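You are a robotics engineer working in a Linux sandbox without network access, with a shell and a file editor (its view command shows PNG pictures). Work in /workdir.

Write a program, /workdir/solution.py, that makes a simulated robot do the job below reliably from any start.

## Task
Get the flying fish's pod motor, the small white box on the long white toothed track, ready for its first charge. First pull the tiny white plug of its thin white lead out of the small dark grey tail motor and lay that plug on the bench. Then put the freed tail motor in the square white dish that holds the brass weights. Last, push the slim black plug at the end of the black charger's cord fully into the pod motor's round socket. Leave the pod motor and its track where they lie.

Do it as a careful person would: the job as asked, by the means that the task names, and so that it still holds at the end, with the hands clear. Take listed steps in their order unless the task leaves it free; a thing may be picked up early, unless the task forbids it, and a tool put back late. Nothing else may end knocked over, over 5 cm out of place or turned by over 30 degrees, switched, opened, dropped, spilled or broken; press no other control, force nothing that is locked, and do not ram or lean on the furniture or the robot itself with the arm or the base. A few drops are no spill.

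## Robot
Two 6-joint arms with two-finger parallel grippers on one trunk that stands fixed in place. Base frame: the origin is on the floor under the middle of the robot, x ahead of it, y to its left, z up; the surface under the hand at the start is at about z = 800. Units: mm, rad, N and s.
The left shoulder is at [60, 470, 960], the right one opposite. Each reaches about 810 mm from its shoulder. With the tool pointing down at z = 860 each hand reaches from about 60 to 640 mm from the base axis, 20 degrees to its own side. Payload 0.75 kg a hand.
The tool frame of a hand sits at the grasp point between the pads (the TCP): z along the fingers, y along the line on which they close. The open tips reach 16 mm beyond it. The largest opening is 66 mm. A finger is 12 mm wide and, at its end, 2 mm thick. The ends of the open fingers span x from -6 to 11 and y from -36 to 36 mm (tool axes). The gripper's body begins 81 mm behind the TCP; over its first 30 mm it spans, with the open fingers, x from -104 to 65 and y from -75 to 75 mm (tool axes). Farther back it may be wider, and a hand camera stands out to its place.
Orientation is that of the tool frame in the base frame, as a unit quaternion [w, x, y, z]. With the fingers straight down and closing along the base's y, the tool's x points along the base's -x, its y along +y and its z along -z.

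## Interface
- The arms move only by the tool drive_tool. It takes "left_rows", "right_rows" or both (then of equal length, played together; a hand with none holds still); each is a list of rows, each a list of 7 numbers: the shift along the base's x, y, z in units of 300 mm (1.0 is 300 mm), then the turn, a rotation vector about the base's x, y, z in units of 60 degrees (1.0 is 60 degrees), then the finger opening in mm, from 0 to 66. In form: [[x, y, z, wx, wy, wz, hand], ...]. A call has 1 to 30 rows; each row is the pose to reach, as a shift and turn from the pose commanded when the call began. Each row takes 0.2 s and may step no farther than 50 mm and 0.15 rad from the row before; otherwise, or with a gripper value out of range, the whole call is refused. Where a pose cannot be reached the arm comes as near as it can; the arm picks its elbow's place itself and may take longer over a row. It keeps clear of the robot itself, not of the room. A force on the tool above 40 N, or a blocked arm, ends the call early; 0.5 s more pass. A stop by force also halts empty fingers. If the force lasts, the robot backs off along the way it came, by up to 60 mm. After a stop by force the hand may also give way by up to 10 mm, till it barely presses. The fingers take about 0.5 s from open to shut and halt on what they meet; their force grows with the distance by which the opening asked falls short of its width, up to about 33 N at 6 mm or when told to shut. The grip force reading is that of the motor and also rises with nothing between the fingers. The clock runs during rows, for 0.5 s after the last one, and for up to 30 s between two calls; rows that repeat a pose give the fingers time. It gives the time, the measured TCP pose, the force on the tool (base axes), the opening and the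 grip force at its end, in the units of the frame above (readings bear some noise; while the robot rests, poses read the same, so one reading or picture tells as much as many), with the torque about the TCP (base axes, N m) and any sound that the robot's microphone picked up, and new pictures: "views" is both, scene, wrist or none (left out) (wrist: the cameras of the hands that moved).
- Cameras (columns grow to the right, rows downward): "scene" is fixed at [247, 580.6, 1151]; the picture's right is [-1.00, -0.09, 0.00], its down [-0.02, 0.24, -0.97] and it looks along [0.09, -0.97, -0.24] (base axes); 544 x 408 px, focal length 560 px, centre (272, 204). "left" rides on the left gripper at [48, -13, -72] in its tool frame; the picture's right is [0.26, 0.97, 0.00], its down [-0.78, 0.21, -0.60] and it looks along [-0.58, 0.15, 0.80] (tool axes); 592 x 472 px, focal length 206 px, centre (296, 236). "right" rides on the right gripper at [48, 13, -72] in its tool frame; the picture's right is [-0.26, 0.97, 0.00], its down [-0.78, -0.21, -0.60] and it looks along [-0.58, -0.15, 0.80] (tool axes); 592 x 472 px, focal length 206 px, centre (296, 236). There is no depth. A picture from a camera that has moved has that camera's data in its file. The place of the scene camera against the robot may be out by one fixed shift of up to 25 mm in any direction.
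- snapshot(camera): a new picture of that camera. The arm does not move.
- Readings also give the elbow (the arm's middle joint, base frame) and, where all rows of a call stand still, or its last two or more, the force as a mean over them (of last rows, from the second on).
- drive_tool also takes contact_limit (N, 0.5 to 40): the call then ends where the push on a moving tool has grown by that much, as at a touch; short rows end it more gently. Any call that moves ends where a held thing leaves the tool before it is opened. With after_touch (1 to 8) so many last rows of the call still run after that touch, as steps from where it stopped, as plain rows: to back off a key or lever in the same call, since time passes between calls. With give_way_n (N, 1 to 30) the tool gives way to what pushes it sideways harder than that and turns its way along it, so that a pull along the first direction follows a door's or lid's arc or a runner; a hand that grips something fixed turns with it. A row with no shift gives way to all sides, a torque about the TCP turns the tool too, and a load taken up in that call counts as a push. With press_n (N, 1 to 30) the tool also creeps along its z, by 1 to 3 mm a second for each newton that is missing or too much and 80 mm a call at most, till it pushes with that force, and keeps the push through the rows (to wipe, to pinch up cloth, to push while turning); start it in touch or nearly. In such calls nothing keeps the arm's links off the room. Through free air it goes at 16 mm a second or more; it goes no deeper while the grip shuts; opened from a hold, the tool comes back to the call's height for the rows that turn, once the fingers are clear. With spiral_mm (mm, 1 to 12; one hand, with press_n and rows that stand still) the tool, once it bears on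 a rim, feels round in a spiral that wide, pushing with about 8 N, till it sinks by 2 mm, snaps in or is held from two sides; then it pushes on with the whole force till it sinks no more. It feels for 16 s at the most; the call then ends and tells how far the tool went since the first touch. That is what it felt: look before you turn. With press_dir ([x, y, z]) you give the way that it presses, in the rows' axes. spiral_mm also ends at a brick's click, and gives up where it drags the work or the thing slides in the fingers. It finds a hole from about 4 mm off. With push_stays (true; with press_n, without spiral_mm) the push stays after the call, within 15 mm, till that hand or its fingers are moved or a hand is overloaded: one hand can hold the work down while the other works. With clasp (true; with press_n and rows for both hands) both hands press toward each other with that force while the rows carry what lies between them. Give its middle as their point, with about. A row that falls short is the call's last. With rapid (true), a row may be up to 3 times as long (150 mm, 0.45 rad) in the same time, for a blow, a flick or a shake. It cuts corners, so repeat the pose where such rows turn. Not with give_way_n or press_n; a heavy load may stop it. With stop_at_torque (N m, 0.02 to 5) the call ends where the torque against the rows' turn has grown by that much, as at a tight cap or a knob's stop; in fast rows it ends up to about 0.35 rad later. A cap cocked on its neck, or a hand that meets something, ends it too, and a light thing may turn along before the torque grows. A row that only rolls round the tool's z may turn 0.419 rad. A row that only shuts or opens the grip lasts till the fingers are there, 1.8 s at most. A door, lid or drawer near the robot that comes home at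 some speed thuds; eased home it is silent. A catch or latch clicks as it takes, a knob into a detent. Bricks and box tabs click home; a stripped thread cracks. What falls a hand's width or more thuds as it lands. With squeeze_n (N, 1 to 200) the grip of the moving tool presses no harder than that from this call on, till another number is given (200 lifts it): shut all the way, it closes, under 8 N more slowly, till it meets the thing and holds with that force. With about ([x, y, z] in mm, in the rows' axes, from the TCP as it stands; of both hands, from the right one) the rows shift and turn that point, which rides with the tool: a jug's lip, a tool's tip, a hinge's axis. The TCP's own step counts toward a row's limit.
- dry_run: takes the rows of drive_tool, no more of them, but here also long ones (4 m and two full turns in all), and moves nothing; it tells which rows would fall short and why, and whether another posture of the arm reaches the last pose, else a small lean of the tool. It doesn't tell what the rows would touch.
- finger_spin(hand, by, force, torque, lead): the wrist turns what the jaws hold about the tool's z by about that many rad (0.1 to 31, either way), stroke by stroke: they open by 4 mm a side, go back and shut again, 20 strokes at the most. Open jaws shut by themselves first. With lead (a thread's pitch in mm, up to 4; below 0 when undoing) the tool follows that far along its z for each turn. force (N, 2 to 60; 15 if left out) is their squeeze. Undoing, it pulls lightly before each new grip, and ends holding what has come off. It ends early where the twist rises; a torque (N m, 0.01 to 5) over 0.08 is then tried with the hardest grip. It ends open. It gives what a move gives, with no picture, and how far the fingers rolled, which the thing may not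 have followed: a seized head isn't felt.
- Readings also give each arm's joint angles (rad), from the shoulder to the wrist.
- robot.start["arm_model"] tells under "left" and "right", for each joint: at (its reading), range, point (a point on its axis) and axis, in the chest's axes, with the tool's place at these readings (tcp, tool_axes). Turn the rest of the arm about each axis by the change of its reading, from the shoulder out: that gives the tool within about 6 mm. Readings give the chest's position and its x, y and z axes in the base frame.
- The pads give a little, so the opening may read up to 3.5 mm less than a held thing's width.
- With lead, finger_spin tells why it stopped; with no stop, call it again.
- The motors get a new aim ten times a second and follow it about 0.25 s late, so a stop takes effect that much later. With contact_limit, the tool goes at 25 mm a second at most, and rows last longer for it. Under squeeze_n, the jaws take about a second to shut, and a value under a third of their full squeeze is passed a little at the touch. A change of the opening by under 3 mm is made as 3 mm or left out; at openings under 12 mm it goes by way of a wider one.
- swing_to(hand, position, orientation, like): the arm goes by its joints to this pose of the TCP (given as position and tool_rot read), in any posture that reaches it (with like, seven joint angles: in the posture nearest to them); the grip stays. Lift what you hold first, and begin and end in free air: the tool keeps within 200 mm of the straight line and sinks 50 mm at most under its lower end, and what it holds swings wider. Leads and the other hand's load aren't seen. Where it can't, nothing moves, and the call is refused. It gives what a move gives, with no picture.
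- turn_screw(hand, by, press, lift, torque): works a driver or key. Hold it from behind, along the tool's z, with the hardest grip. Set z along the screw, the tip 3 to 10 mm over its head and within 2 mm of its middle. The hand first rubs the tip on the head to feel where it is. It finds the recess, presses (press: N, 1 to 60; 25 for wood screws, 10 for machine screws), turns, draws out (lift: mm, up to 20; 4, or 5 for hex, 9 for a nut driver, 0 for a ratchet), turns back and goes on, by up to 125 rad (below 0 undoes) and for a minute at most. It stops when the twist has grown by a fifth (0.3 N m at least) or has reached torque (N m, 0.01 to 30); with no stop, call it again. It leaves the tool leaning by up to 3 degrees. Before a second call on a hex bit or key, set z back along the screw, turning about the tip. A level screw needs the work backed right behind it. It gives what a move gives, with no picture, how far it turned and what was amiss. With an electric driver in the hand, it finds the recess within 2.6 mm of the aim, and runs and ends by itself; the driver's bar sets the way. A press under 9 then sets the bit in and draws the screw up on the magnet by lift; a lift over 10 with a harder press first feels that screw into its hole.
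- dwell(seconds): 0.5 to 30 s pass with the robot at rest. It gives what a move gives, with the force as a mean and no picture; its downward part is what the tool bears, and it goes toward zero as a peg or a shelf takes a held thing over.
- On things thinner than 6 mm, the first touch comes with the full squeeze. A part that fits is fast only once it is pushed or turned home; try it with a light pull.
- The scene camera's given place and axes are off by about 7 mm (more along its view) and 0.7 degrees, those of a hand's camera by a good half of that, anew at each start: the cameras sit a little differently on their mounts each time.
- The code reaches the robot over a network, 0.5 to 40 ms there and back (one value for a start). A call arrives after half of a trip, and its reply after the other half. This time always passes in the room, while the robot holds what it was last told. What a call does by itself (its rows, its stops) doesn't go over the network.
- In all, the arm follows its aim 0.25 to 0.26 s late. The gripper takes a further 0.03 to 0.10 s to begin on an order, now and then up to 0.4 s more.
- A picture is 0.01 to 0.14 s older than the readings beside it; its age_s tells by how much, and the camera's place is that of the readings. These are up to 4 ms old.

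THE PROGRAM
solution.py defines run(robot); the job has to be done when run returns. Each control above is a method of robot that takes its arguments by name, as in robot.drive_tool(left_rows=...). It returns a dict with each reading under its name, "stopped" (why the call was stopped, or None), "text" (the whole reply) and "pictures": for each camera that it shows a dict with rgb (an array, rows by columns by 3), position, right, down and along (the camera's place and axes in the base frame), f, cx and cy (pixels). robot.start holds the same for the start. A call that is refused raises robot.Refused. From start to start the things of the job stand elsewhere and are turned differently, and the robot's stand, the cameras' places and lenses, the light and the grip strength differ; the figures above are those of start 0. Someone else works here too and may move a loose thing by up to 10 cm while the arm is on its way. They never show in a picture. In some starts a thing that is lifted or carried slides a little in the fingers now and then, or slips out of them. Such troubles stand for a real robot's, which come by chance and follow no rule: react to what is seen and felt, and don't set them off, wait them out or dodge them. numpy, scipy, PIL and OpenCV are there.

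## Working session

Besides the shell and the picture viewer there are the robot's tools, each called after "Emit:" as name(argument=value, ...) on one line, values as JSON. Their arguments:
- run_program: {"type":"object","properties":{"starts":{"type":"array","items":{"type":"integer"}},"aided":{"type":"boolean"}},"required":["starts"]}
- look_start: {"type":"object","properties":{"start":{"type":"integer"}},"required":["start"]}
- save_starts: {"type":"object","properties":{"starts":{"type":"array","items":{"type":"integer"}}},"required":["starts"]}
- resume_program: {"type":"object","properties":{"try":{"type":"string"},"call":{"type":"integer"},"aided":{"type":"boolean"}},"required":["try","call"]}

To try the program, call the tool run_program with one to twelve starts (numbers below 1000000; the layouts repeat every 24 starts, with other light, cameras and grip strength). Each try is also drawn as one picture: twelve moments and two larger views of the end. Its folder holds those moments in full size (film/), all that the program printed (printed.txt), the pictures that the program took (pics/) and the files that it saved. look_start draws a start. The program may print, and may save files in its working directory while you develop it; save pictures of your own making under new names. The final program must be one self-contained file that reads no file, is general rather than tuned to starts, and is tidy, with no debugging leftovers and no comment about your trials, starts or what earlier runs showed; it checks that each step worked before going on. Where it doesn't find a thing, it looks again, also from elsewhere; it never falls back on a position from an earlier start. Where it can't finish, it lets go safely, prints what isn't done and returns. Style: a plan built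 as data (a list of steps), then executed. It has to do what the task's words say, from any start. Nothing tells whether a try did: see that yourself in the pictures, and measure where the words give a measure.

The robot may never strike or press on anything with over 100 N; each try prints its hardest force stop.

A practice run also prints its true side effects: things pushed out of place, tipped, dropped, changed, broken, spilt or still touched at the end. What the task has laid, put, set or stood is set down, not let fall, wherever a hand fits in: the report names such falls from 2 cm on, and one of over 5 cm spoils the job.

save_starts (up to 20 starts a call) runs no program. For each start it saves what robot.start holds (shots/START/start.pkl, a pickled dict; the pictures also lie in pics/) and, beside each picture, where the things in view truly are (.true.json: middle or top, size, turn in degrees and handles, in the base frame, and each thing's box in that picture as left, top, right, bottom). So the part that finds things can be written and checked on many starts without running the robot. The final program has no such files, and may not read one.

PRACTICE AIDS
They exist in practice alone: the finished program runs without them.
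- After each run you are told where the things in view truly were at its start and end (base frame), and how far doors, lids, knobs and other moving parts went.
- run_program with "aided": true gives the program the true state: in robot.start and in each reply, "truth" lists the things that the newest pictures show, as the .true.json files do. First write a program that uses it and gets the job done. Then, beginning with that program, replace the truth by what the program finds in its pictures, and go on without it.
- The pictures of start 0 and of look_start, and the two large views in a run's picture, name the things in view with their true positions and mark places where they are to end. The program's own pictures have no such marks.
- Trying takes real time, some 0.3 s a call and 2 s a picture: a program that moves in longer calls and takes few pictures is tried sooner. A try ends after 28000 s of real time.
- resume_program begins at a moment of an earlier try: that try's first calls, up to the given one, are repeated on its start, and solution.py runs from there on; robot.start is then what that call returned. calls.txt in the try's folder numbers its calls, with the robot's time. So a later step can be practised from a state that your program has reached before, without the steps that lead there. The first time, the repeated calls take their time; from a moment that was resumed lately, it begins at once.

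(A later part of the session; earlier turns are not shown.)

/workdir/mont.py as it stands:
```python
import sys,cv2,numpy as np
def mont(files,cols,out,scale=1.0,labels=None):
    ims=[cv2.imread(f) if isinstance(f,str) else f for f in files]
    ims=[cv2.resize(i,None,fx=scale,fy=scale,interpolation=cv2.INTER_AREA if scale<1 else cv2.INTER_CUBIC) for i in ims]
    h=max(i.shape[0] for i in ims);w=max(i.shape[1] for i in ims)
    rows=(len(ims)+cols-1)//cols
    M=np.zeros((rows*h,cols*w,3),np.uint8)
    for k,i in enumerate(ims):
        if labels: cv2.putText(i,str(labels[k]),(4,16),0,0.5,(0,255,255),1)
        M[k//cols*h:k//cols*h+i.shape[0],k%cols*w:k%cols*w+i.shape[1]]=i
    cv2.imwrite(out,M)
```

View /workdir/v/a.png

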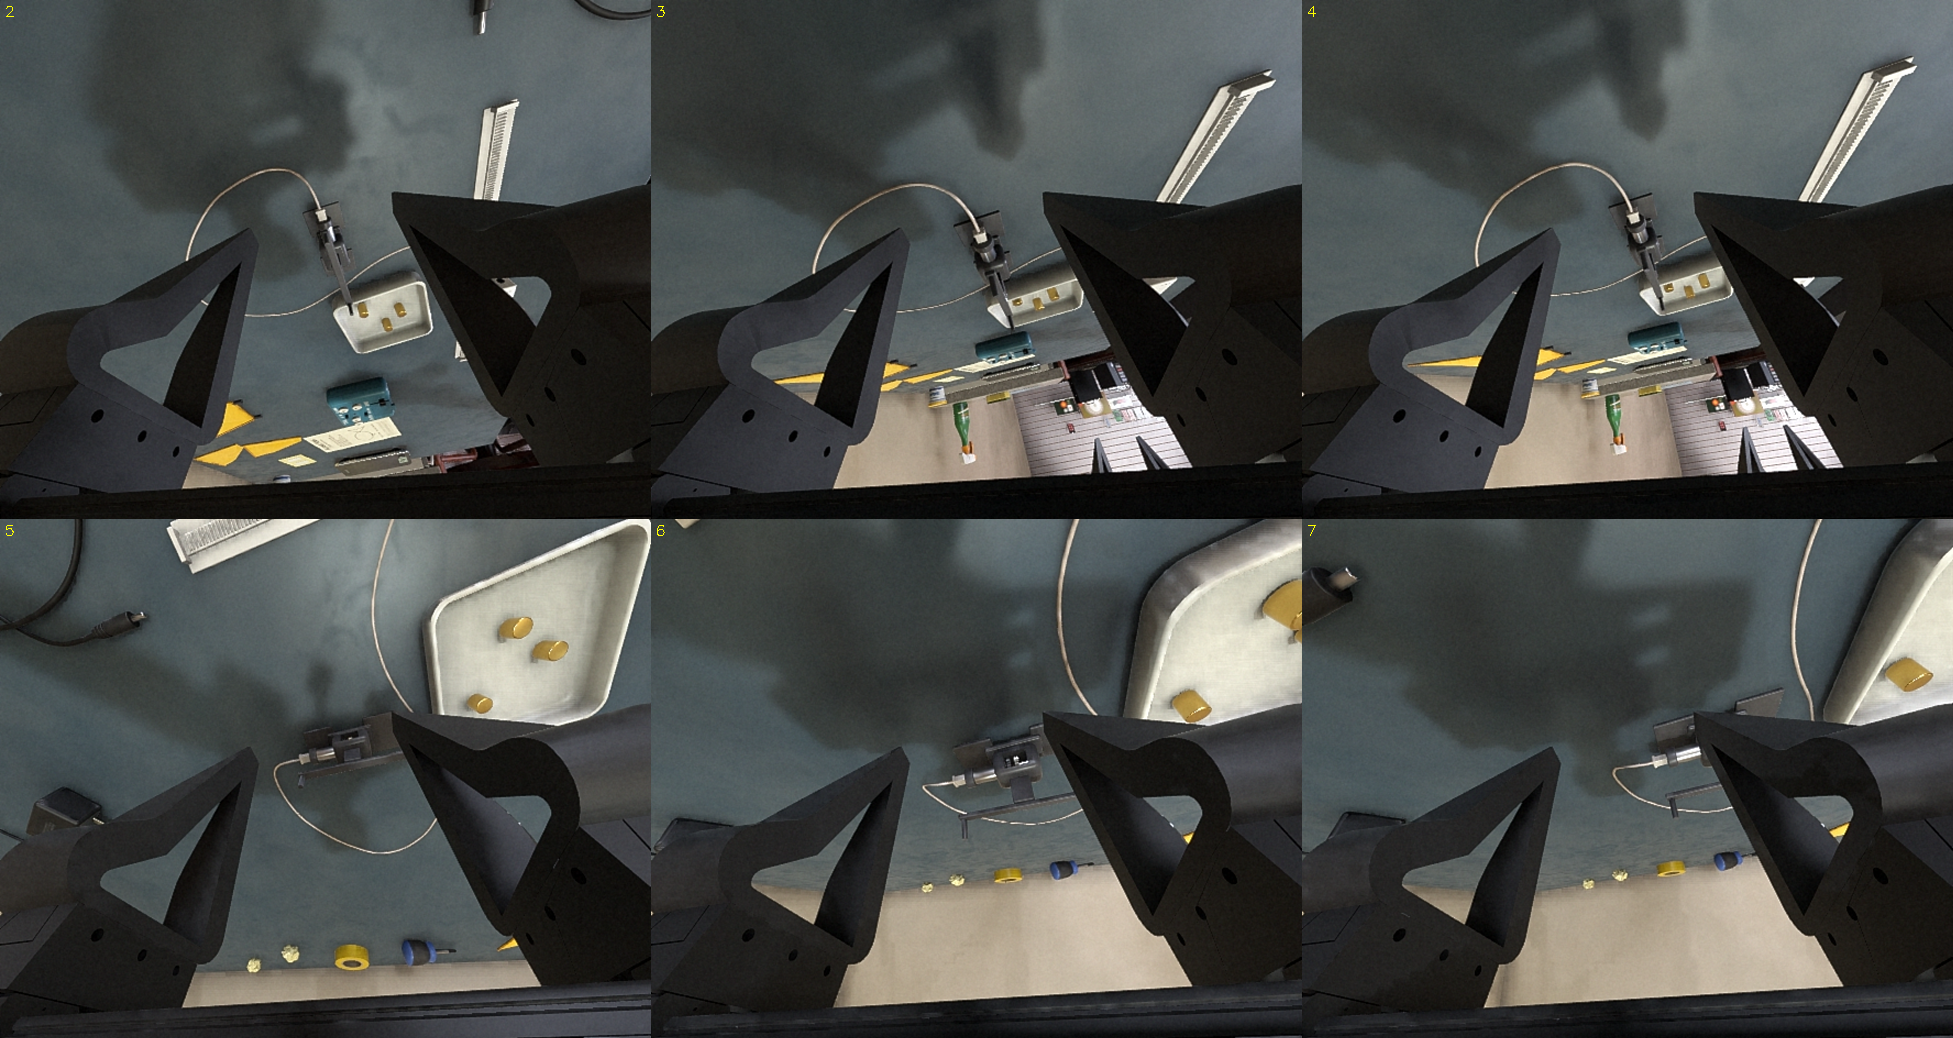

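View /workdir/v/b.png

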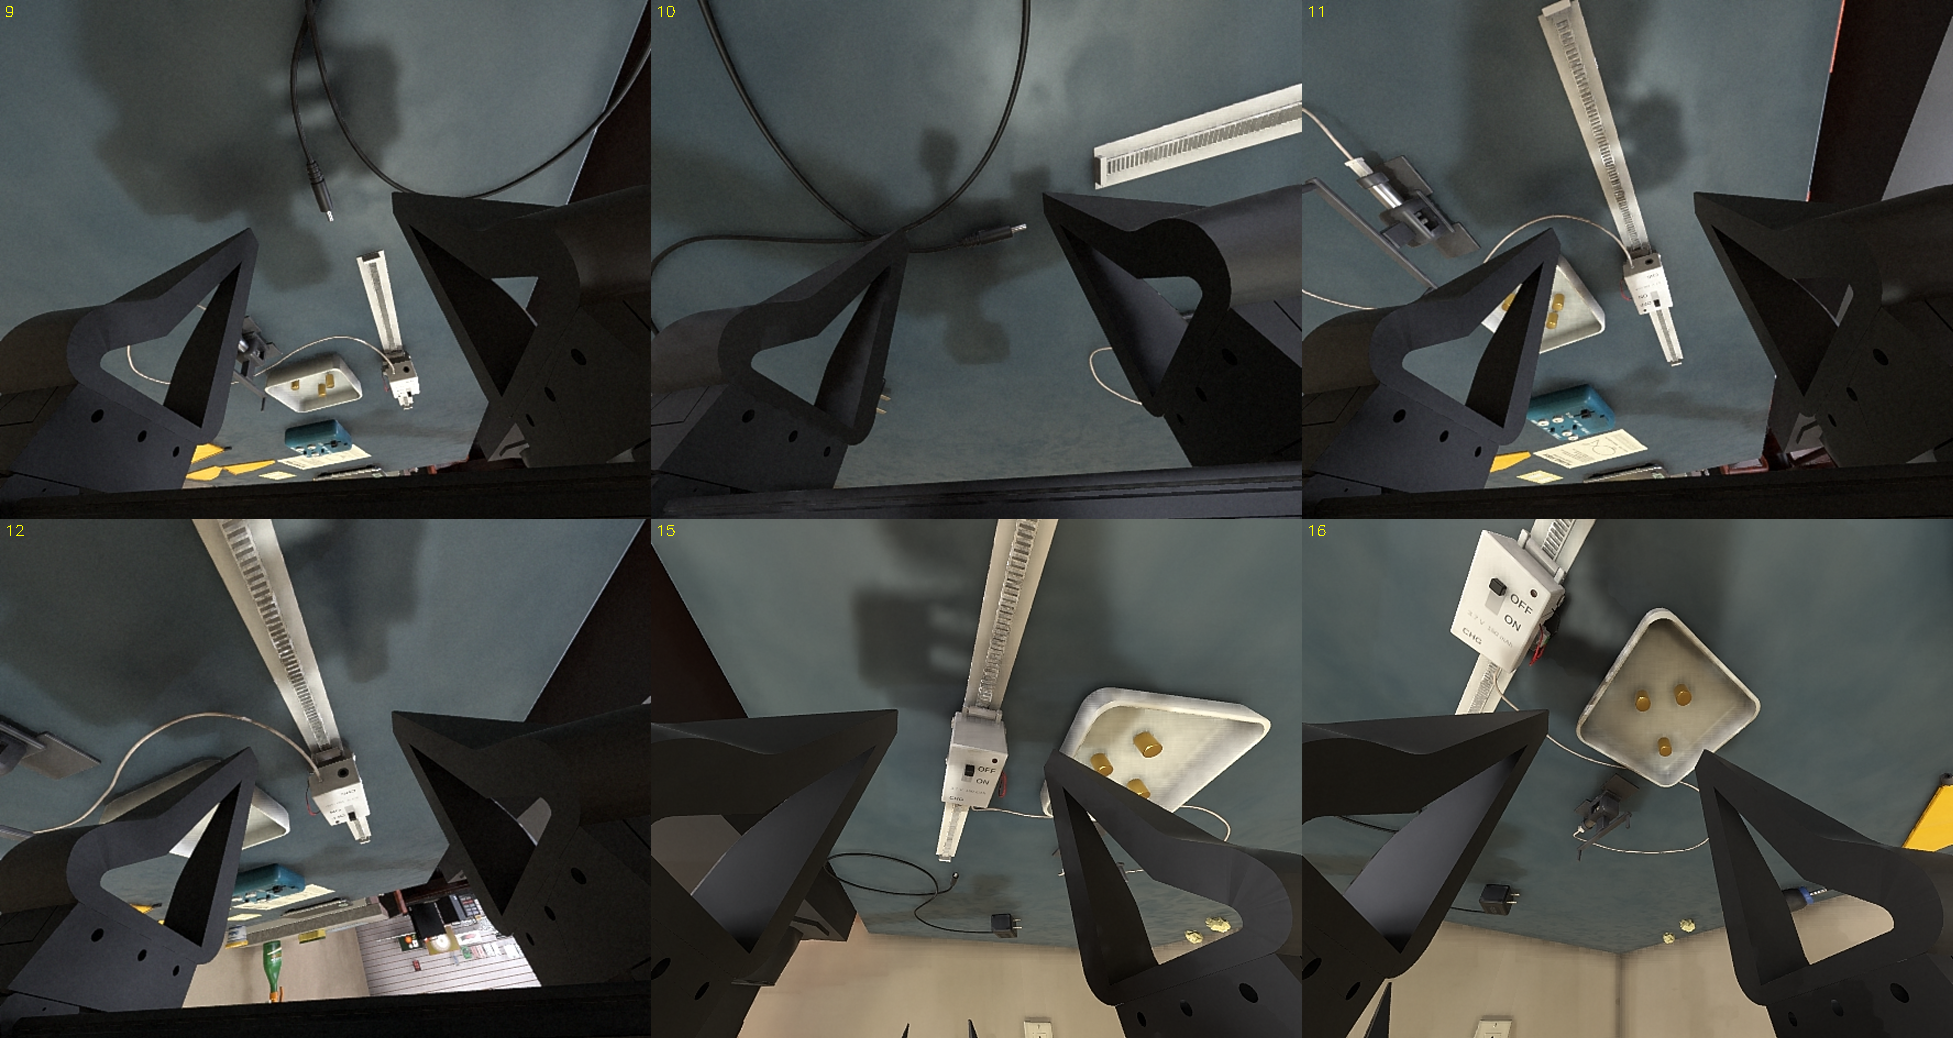

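```bash
cd /workdir; cat >> mont.py <<'E'
def zoom(f,u,v,w=120,h=100,s=6,grid=True):
    im=cv2.imread(f) if isinstance(f,str) else f
    x0,y0=int(u-w/2),int(v-h/2)
    M=np.array([[s,0,-x0*s+(s-1)/2],[0,s,-y0*s+(s-1)/2]],float)
    o=cv2.warpAffine(im,M,(w*s,h*s),flags=cv2.INTER_CUBIC)
    o=(255*(o/255.)**0.7).astype(np.uint8)
    if grid:
        for x in range((x0//10+1)*10,x0+w,10):
            X=int((x-x0)*s+(s-1)/2);cv2.line(o,(X,0),(X,6),(0,255,255),1)
            if x%20==0: cv2.putText(o,str(x),(X-12,18),0,0.4,(0,255,255),1)
        for y in range((y0//10+1)*10,y0+h,10):
            Y=int((y-y0)*s+(s-1)/2);cv2.line(o,(0,Y),(6,Y),(0,255,255),1)
            if y%20==0: cv2.putText(o,str(y),(8,Y+4),0,0.4,(0,255,255),1)
    return o
E
python3 -c "
from mont import *
p='runs/003_start0/pics/'
mont([zoom(p+'006_right.png',330,235,150,110,6),zoom(p+'011_right.png',90,195,170,130,5),zoom(p+'003_right.png',305,240,150,110,6),zoom(p+'007_right.png',370,220,170,130,5)],2,'v/a.png')
mont([zoom(p+'012_right.png',310,240,110,90,6),zoom(p+'016_left.png',190,80,160,140,4),zoom(p+'010_right.png',305,215,110,90,6),zoom(p+'015_left.png',300,220,130,110,5),zoom(p+'000_scene.png',260,90,220,180,3),zoom('shots/8/pics/000_scene.png',460,90,220,180,3)],3,'v/b.png')
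"
```

```text
(no output)
```

View /workdir/v/a.png

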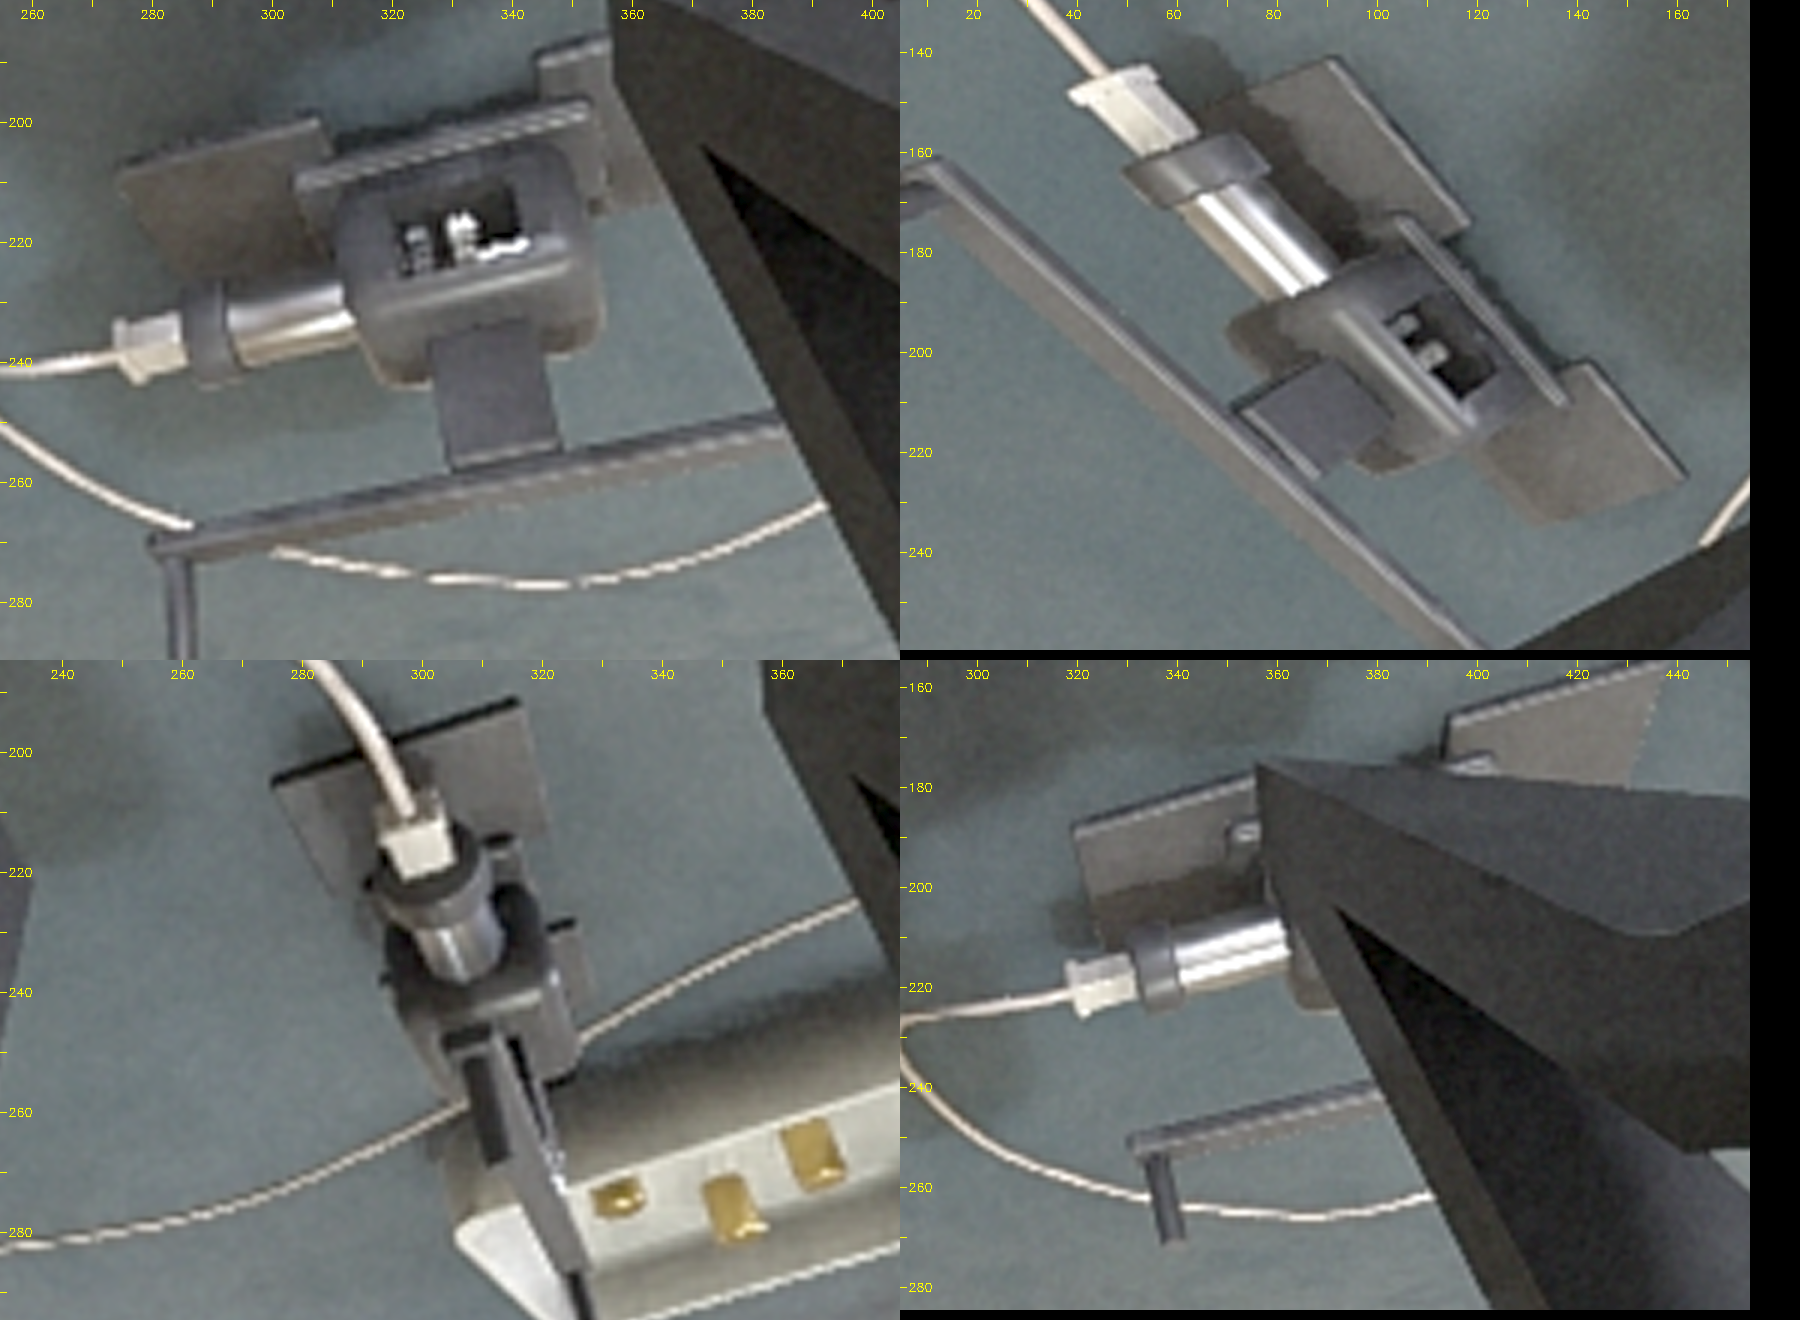

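View /workdir/v/b.png

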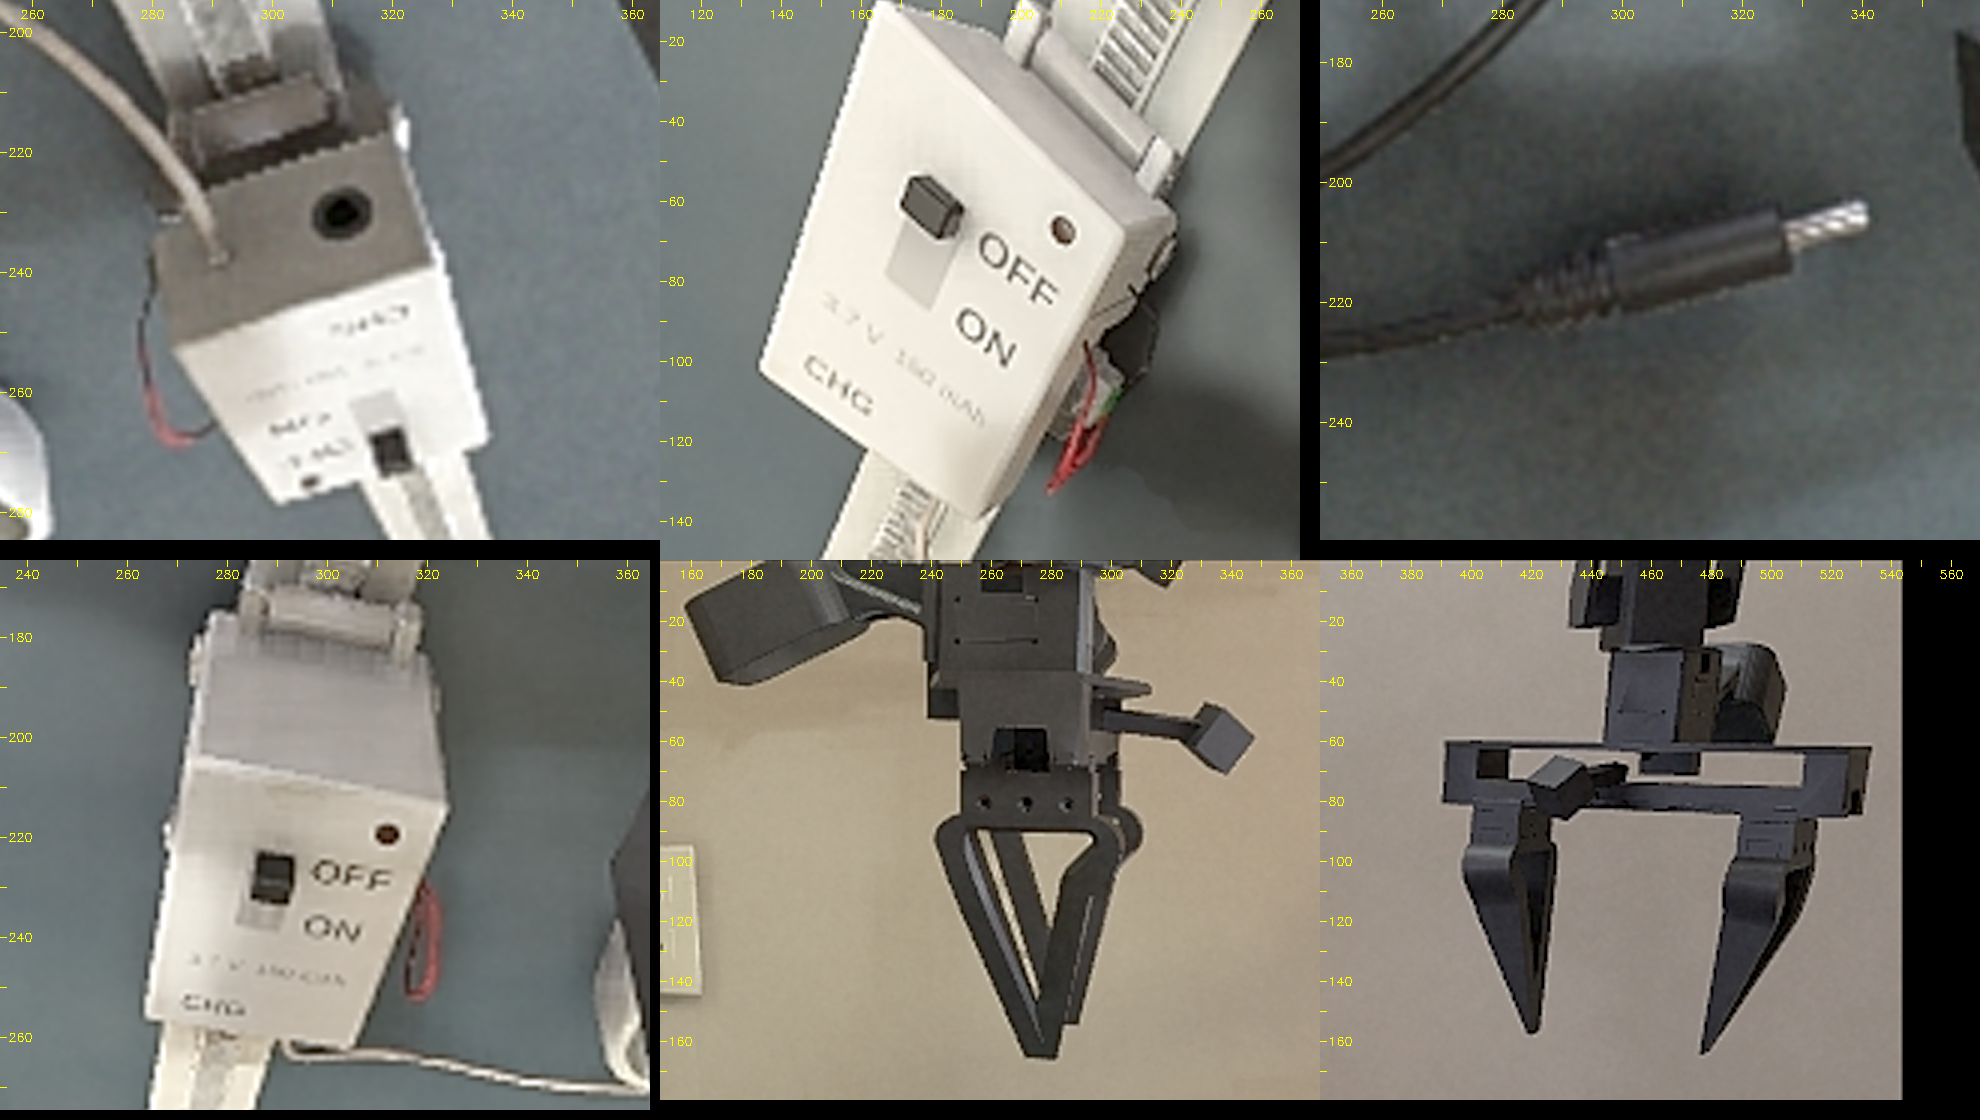

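```bash
cd /workdir; cat >> mont.py <<'E'
def rect(pic,z,x0,x1,y0,y1,s=2,grid=50):
    # top view: columns = -y ... rows = -x
    ys=np.arange(y1,y0,-1/s);xs=np.arange(x1,x0,-1/s)
    Y,X=np.meshgrid(ys,xs)
    d=np.stack([X,Y,np.full_like(X,z)],-1)-np.array(pic['position'])
    Z=d@np.array(pic['along']);u=pic['cx']-.5+pic['f']*(d@np.array(pic['right']))/Z;v=pic['cy']-.5+pic['f']*(d@np.array(pic['down']))/Z
    u[Z<1]=-9
    o=cv2.remap(np.ascontiguousarray(pic['rgb'][...,::-1]),u.astype('f4'),v.astype('f4'),cv2.INTER_CUBIC)
    if grid:
        for y in range(int(np.ceil(y0/grid))*grid,int(y1),grid):
            c=int((y1-y)*s);cv2.line(o,(c,0),(c,8),(0,255,255));cv2.putText(o,str(y),(c-12,20),0,0.4,(0,255,255))
        for x in range(int(np.ceil(x0/grid))*grid,int(x1),grid):
            c=int((x1-x)*s);cv2.line(o,(0,c),(8,c),(0,255,255));cv2.putText(o,str(x),(10,c+4),0,0.4,(0,255,255))
    return o
E
python3 - <<'E'
from mont import *
import pickle
L=pickle.load(open('runs/003_start0/log.pkl','rb'))
S=pickle.load(open('shots/5/start.pkl','rb'))
ims=[rect(S['pictures']['scene'],802,180,660,-420,200,1.4),rect(L[1]['pictures']['left'],802,180,660,-420,200,1.4),rect(L[1]['pictures']['right'],802,180,660,-420,200,1.4),rect(L[0]['pictures']['left'],802,180,660,-420,200,1.4)]
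mont(ims,2,'v/a.png')
E
cat > summ2.py <<'E'
import json,numpy as np
for s in range(24):
    W=set();D=None
    for c in ['scene','left','right']:
        for t in json.load(open(f'shots/{s}/pics/000_{c}.true.json'))['things']:
            if t['name']=='brass ballast weight': W.add(tuple(t['centre'][:2]))
            if t['name']=='parts dish': D=t
    a=np.radians(D['yaw']);R=np.array([[np.cos(a),np.sin(a)],[-np.sin(a),np.cos(a)]])
    print(s,sorted([tuple(np.round(R@(np.array(w)-D['centre'][:2])).astype(int).tolist()) for w in W]),end=' | ')
E
python3 summ2.py
```

```text
0 [(-20, -20), (0, 20), (20, 0)] | 1 [(-20, -20), (0, 20), (20, 0)] | 2 [(-20, -20), (-1, 20), (20, 1)] | 3 [(-20, -20), (0, 20), (20, 0)] | 4 [(-20, -20), (0, 20), (20, 0)] | 5 [(-20, -20)] | 6 [(-20, -20), (0, 20), (20, 0)] | 7 [(-20, -20), (0, 20), (20, 0)] | 8 [(-20, -19), (0, 20), (20, 0)] | 9 [(-20, -20), (0, 20), (20, 0)] | 10 [(-20, -20), (0, 20), (20, 0)] | 11 [(-20, -20), (0, 20), (20, 0)] | 12 [(-20, -20), (0, 20), (20, 0)] | 13 [(-20, -20), (0, 20), (20, 0)] | 14 [(-21, -20), (0, 20), (20, 0)] | 15 [(-20, -20), (0, 20), (20, 0)] | 16 [(-20, -20), (0, 20), (20, 0)] | 17 [(-20, -20), (0, 20), (20, 0)] | 18 [(-20, -20), (0, 20), (20, 0)] | 19 [(-20, -20), (0, 20), (20, 0)] | 20 [(-20, -20), (0, 20), (20, 0)] | 21 [(-20, -20), (0, 20), (20, 0)] | 22 [(-20, -20), (0, 20), (20, 0)] | 23 [(-21, -20), (0, 20), (20, 0)] | 
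```

View /workdir/v/a.png

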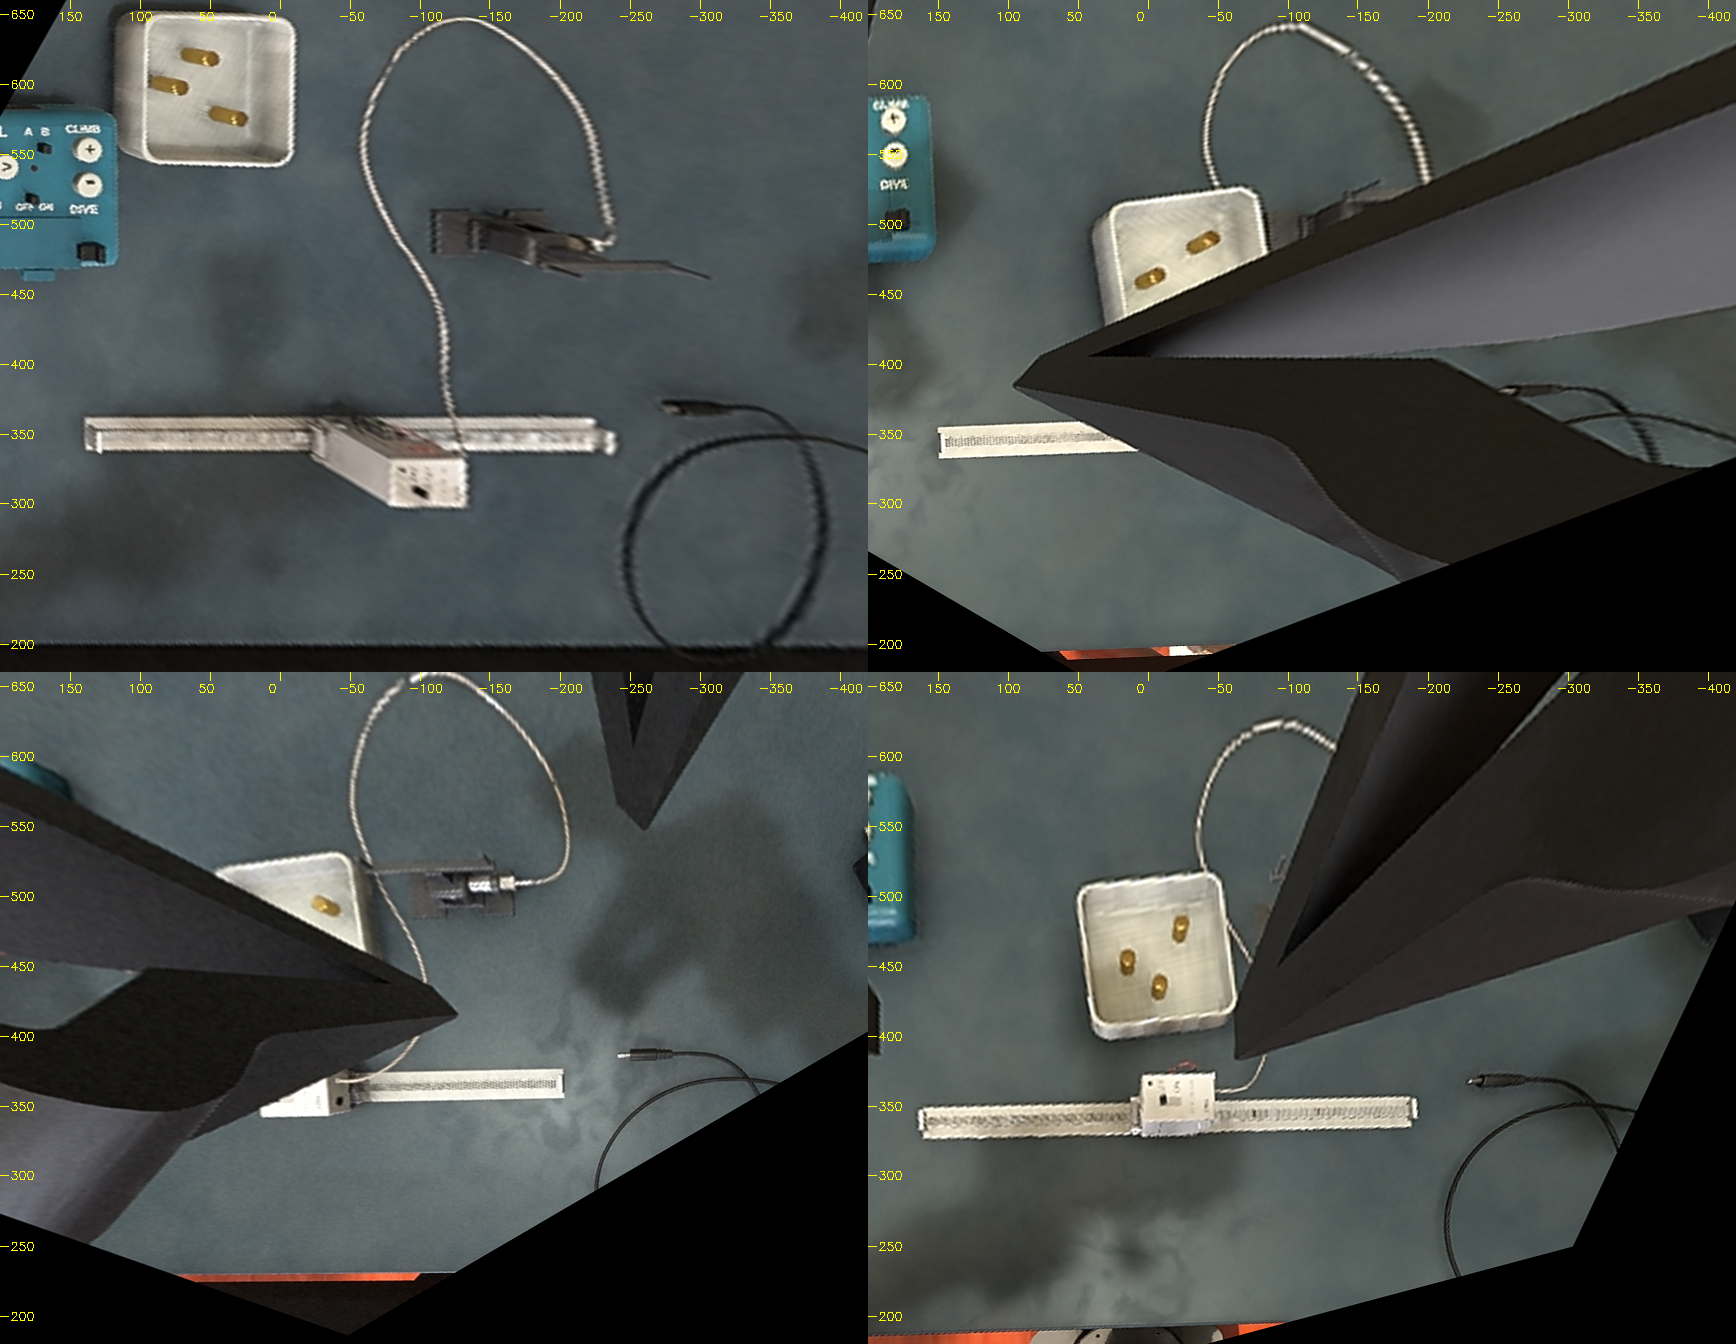

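```bash
cd /workdir; cat > lib1.py <<'E'
import numpy as np, pickle, time
from scipy.spatial.transform import Rotation as Rot
np.set_printoptions(precision=2,suppress=True,linewidth=200)
DOWN=np.diag([-1.,1,-1])
def quat2R(q): return Rot.from_quat([q[1],q[2],q[3],q[0]]).as_matrix()
def rz(d): return Rot.from_euler('z',d,degrees=True).as_matrix()
def rv(v): return Rot.from_rotvec(v).as_matrix()
def lg(R): return Rot.from_matrix(R).as_rotvec()
def ori(yaw,tilt=0,roll=0):
    return rz(yaw)@Rot.from_euler('y',-tilt,degrees=True).as_matrix()@Rot.from_euler('x',roll,degrees=True).as_matrix()@DOWN
J6=[0,1,3,4,5,6]
class Kin:
    def __init__(s,start,h):
        m=start['arm_model'][h];c=np.array([0,0,960.])
        s.at=np.array(m['at'])[J6];s.pt=np.array(m['point'])[J6]+c;s.ax=np.array(m['axis'])[J6];s.ax/=np.linalg.norm(s.ax,axis=1)[:,None]
        s.p=np.array(m['tcp'])+c;s.R=Rot.from_matrix(np.array(m['tool_axes']).T).as_matrix()
    def fk(s,q):
        R=np.eye(3);t=np.zeros(3);A=[];P=[]
        for i in range(6):
            A.append(R@s.ax[i]);P.append(R@s.pt[i]+t)
            r=rv(s.ax[i]*(q[i]-s.at[i]));t=R@(s.pt[i]-r@s.pt[i])+t;R=R@r
        p=R@s.p+t;A=np.array(A)
        return p,R@s.R,np.vstack([np.cross(A,p-np.array(P)).T,A.T])
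    def ik(s,p,R,q):
        q=np.array(q,float)
        for _ in range(60):
            p0,R0,J=s.fk(q);e=np.r_[p-p0,200*lg(R@R0.T)];J=J*np.r_[1,1,1,200,200,200][:,None]
            if np.linalg.norm(e)<1e-3:break
            d=np.linalg.solve(J.T@J+1*np.eye(6),J.T@e);q+=d*min(1,0.3/np.abs(d).max())
        return q,np.linalg.norm(e)
class Bot:
    def __init__(s,robot):
        s.r=robot;s.last=robot.start;s.log=[robot.start];s.grip={h:min(66,robot.start[h+'_grip_width']) for h in('left','right')}
        s.cmd={h:s.pose(h) for h in s.grip};s.last['cmd']=dict(s.cmd)
    def pose(s,h): return np.array(s.last[h+'_position']),quat2R(s.last[h+'_tool_rot'])
    def rows(s,h,dp,dr,g,n):
        return [[*(dp*k/n/300),*(dr*k/n/np.radians(60)),g] for k in range(1,n+1)]
    def move(s,views='none',step=30,hold=0,kw={},quiet=False,**t):
        D={}
        for h,(p,R,g) in t.items():
            p0,R0=s.cmd[h]
            p=p0 if p is None else np.array(p,float);R=R0 if R is None else R
            if g is not None: s.grip[h]=g
            D[h]=(p-p0,lg(R@R0.T));s.cmd[h]=(p,R)
        n=int(max(1,*[np.ceil(max(np.linalg.norm(a)/step,np.linalg.norm(b)/0.13)) for a,b in D.values()]))
        n=min(n,30-hold)
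        a={}
        for h,(dp,dr) in D.items():
            r=s.rows(h,dp,dr,s.grip[h],n);a[h+'_rows']=r+[r[-1]]*hold
        o=s.r.drive_tool(views=views,**a,**kw);s.note(o)
        for h in t:
            p0,R0=s.pose(h);p,R=s.cmd[h]
            if not quiet or o['stopped'] or 'reach' in o['text']:print(len(s.log)-1,h,'t',o['clock'],'pos',p0,'err',p0-p,np.degrees(lg(R0@R.T)),'F',o[h+'_wrist_force'],'g',o[h+'_grip_width'],o[h+'_grip_force'],o['stopped'],[l for l in o['text'].split('\n') if 'reach' in l])
        return o
    def note(s,o): o['cmd']=dict(s.cmd);s.last=o;s.log.append(o)
    def save(s): pickle.dump(s.log,open('log.pkl','wb'))
E
cat > body.py <<'E'
def run(robot):
    b=Bot(robot);rng=np.random.default_rng(0)
    b.move(left=([330,200,1000],ori(-60,20),66),right=([420,-220,950],ori(90,25),66),hold=2)
    for k in range(4): b.note(robot.dwell(seconds=1.0))
    K={h:Kin(robot.start,h) for h in ('left','right')}
    base={h:K[h].ik(*b.cmd[h],np.array(b.last[h+'_joint angles'])[J6])[0] for h in K}
    seq=list(np.r_[np.arange(1,9),np.arange(7,-9,-1),np.arange(-7,1)]*0.008)
    for a in seq:
        b.move(hold=2,quiet=True,**{h:(*K[h].fk(base[h]+a*np.array([1,1,-1,1,1,1]))[:2],None) for h in K})
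    for k in range(40):
        sc=[0.01,0.02,0.04,0.08][k%4]
        b.move(hold=2,quiet=True,**{h:(*K[h].fk(base[h]+rng.uniform(-sc,sc,6))[:2],None) for h in K})
    for s in (1,3,10): b.note(robot.dwell(seconds=s))
    b.save()
E
cat lib1.py body.py > solution.py
```

```text
(no output)
```

Emit:
run_program(starts=[0,1])

```text
start 0: the program ran to its end; ended at 109 s after 80 calls; force stops 0; side effects: none; picture: runs/004_start0/film.png
truly, at the start (base frame, mm): tail motor middle [490.0, -130.0, 813.0], turned 0.0 degrees; parts dish middle [459.0, -18.0, 811.0], turned 95.0 degrees; charger plug middle [370.0, -261.0, 805.0], turned 0.0 degrees; pod motor middle [354.0, -24.0, 823.0], turned 0.0 degrees; toothed track middle [350.0, -25.0, 802.0], slid to -0.0 (shut -130.0, open 140.0); brass ballast weight middle [439.0, -20.0, 811.0], turned 95.0 degrees; brass ballast weight middle [457.0, 2.0, 811.0], turned 95.0 degrees; brass ballast weight middle [481.0, -36.0, 811.0], turned 95.0 degrees; rocker arm middle [490.0, -130.0, 840.0], turned to 0.0 degrees (shut 0.0, open 35.0); battery lid catch middle [493.0, 177.0, 832.0], slid to 0.0 (shut 0.0, open 7.0); charger cord middle [346.0, -399.0, 803.0]; battery lid middle [496.0, 210.0, 829.0], turned to -0.0 degrees (shut 0.0, open 105.0); dive key middle [536.0, 177.0, 829.0], slid to -0.0 (shut 0.0, open 2.0); tail lead middle [524.0, -117.0, 804.0]; climb key middle [559.0, 177.0, 829.0], slid to -0.0 (shut 0.0, open 2.0); remote control middle [530.0, 210.0, 814.0], turned -90.0 degrees
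truly, at the end (base frame, mm): tail lead plug middle [490.0, -169.0, 817.0], turned 0.0 degrees; tail motor middle [490.0, -130.0, 813.0], turned 0.0 degrees; parts dish middle [459.0, -18.0, 811.0], turned 95.0 degrees; charger plug middle [370.0, -261.0, 805.0], turned 0.0 degrees; pod motor middle [354.0, -24.0, 823.0], turned 0.0 degrees; rocker arm middle [490.0, -130.0, 840.0], turned to 0.0 degrees (shut 0.0, open 35.0); charger cord middle [346.0, -399.0, 803.0]; tail lead middle [524.0, -117.0, 804.0]; battery lid catch middle [493.0, 177.0, 832.0], slid to 0.0 (shut 0.0, open 7.0); battery charger middle [509.0, -447.0, 815.0], turned -2.0 degrees; battery lid middle [496.0, 210.0, 829.0], turned to -0.0 degrees (shut 0.0, open 105.0); brass ballast weight middle [481.0, -36.0, 811.0], turned 95.0 degrees; brass ballast weight middle [439.0, -20.0, 811.0], turned 95.0 degrees; dive key middle [536.0, 177.0, 829.0], slid to -0.0 (shut 0.0, open 2.0); remote control middle [530.0, 210.0, 814.0], turned -90.0 degrees; toothed track middle [350.0, -25.0, 802.0], slid to -0.0 (shut -130.0, open 140.0)
truly, parts that move: toothed track slides from -130 (shut) to 140 (open) mm: -0 at the start, -0 to -0 on the way, -0 at the end; rocker arm turns from 0 (shut) to 35 (open) degrees: 0 at the start, 0 to 0 on the way, 0 at the end; battery lid catch slides from 0 (shut) to 7 (open) mm: 0 at the start, 0 to 0 on the way, 0 at the end; battery lid turns from 0 (shut) to 105 (open) degrees: -0 at the start, -0 to -0 on the way, -0 at the end; dive key slides from 0 (shut) to 2 (open) mm: -0 at the start, -0 to -0 on the way, -0 at the end; climb key slides from 0 (shut) to 2 (open) mm: -0 at the start, -0 to -0 on the way, -0 at the end; tail right key slides from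 0 (shut) to 2 (open) mm: -0 at the start, -0 to -0 on the way, -0 at the end
1 left t 3.6 pos [330.3 201.2 999.2] err [ 0.3  1.2 -0.8] [ 0.08  2.37 -0.45] F [11.3, -11.3, 4.0] g 66.1 0.1 None []
1 right t 3.6 pos [ 414.5 -222.   948.4] err [-5.5 -2.  -1.6] [0.07 1.48 0.41] F [-9.6, -2.7, 0.6] g 66.1 0.2 None []

start 1: the program ran to its end; ended at 109 s after 80 calls; force stops 0; side effects: none; picture: runs/004_start1/film.png
truly, at the start (base frame, mm): tail motor middle [490.0, -80.0, 813.0], turned 0.0 degrees; parts dish middle [458.0, 76.0, 811.0], turned -76.0 degrees; charger plug middle [370.0, -211.0, 805.0], turned 0.0 degrees; pod motor middle [354.0, 26.0, 823.0], turned 0.0 degrees; toothed track middle [350.0, 25.0, 802.0], slid to -0.0 (shut -130.0, open 140.0); brass ballast weight middle [434.0, 91.0, 811.0], turned -76.0 degrees; brass ballast weight middle [463.0, 57.0, 811.0], turned -76.0 degrees; brass ballast weight middle [477.0, 81.0, 811.0], turned -76.0 degrees; rocker arm middle [490.0, -80.0, 840.0], turned to 0.0 degrees (shut 0.0, open 35.0); charger cord middle [346.0, -349.0, 803.0]; battery lid catch middle [493.0, 227.0, 832.0], slid to 0.0 (shut 0.0, open 7.0); battery lid middle [496.0, 260.0, 829.0], turned to -0.0 degrees (shut 0.0, open 105.0); dive key middle [536.0, 227.0, 829.0], slid to -0.0 (shut 0.0, open 2.0); tail lead middle [521.0, -62.0, 804.0]; climb key middle [559.0, 227.0, 829.0], slid to -0.0 (shut 0.0, open 2.0); remote control middle [530.0, 260.0, 814.0], turned -90.0 degrees
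truly, at the end (base frame, mm): tail lead plug middle [490.0, -119.0, 817.0], turned 0.0 degrees; tail motor middle [490.0, -80.0, 813.0], turned 0.0 degrees; parts dish middle [458.0, 76.0, 811.0], turned -76.0 degrees; charger plug middle [370.0, -211.0, 805.0], turned 0.0 degrees; pod motor middle [354.0, 26.0, 823.0], turned 0.0 degrees; charger cord middle [346.0, -349.0, 803.0]; battery charger middle [509.0, -397.0, 815.0], turned -2.0 degrees; rocker arm middle [490.0, -80.0, 840.0], turned to 0.0 degrees (shut 0.0, open 35.0); battery lid catch middle [493.0, 227.0, 832.0], slid to 0.0 (shut 0.0, open 7.0); battery lid middle [496.0, 260.0, 829.0], turned to -0.0 degrees (shut 0.0, open 105.0); brass ballast weight middle [434.0, 91.0, 811.0], turned -76.0 degrees; tail lead middle [521.0, -62.0, 804.0]; dive key middle [536.0, 227.0, 829.0], slid to -0.0 (shut 0.0, open 2.0); brass ballast weight middle [477.0, 81.0, 811.0], turned -76.0 degrees; brass ballast weight middle [463.0, 57.0, 811.0], turned -76.0 degrees; toothed track middle [350.0, 25.0, 802.0], slid to -0.0 (shut -130.0, open 140.0)
truly, parts that move: toothed track slides from -130 (shut) to 140 (open) mm: -0 at the start, -0 to -0 on the way, -0 at the end; rocker arm turns from 0 (shut) to 35 (open) degrees: 0 at the start, 0 to 0 on the way, 0 at the end; battery lid catch slides from 0 (shut) to 7 (open) mm: 0 at the start, 0 to 0 on the way, 0 at the end; battery lid turns from 0 (shut) to 105 (open) degrees: -0 at the start, -0 to -0 on the way, -0 at the end; dive key slides from 0 (shut) to 2 (open) mm: -0 at the start, -0 to -0 on the way, -0 at the end; climb key slides from 0 (shut) to 2 (open) mm: -0 at the start, -0 to -0 on the way, -0 at the end; tail right key slides from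 0 (shut) to 2 (open) mm: -0 at the start, -0 to -0 on the way, -0 at the end; tail left key slides from 0 (shut) to 2 (open) mm: -0 at the start, -0 to -0 on the way, -0 at the end
1 left t 3.6 pos [329.7 200.4 996.8] err [-0.3  0.4 -3.2] [ 0.22  2.16 -0.41] F [11.9, -11.0, 1.4] g 65.9 0.0 None []
1 right t 3.6 pos [ 415.  -222.5  949.5] err [-5.  -2.5 -0.5] [ 0.    1.49 -0.  ] F [-14.3, -6.1, -1.9] g 65.9 0.0 None []
```

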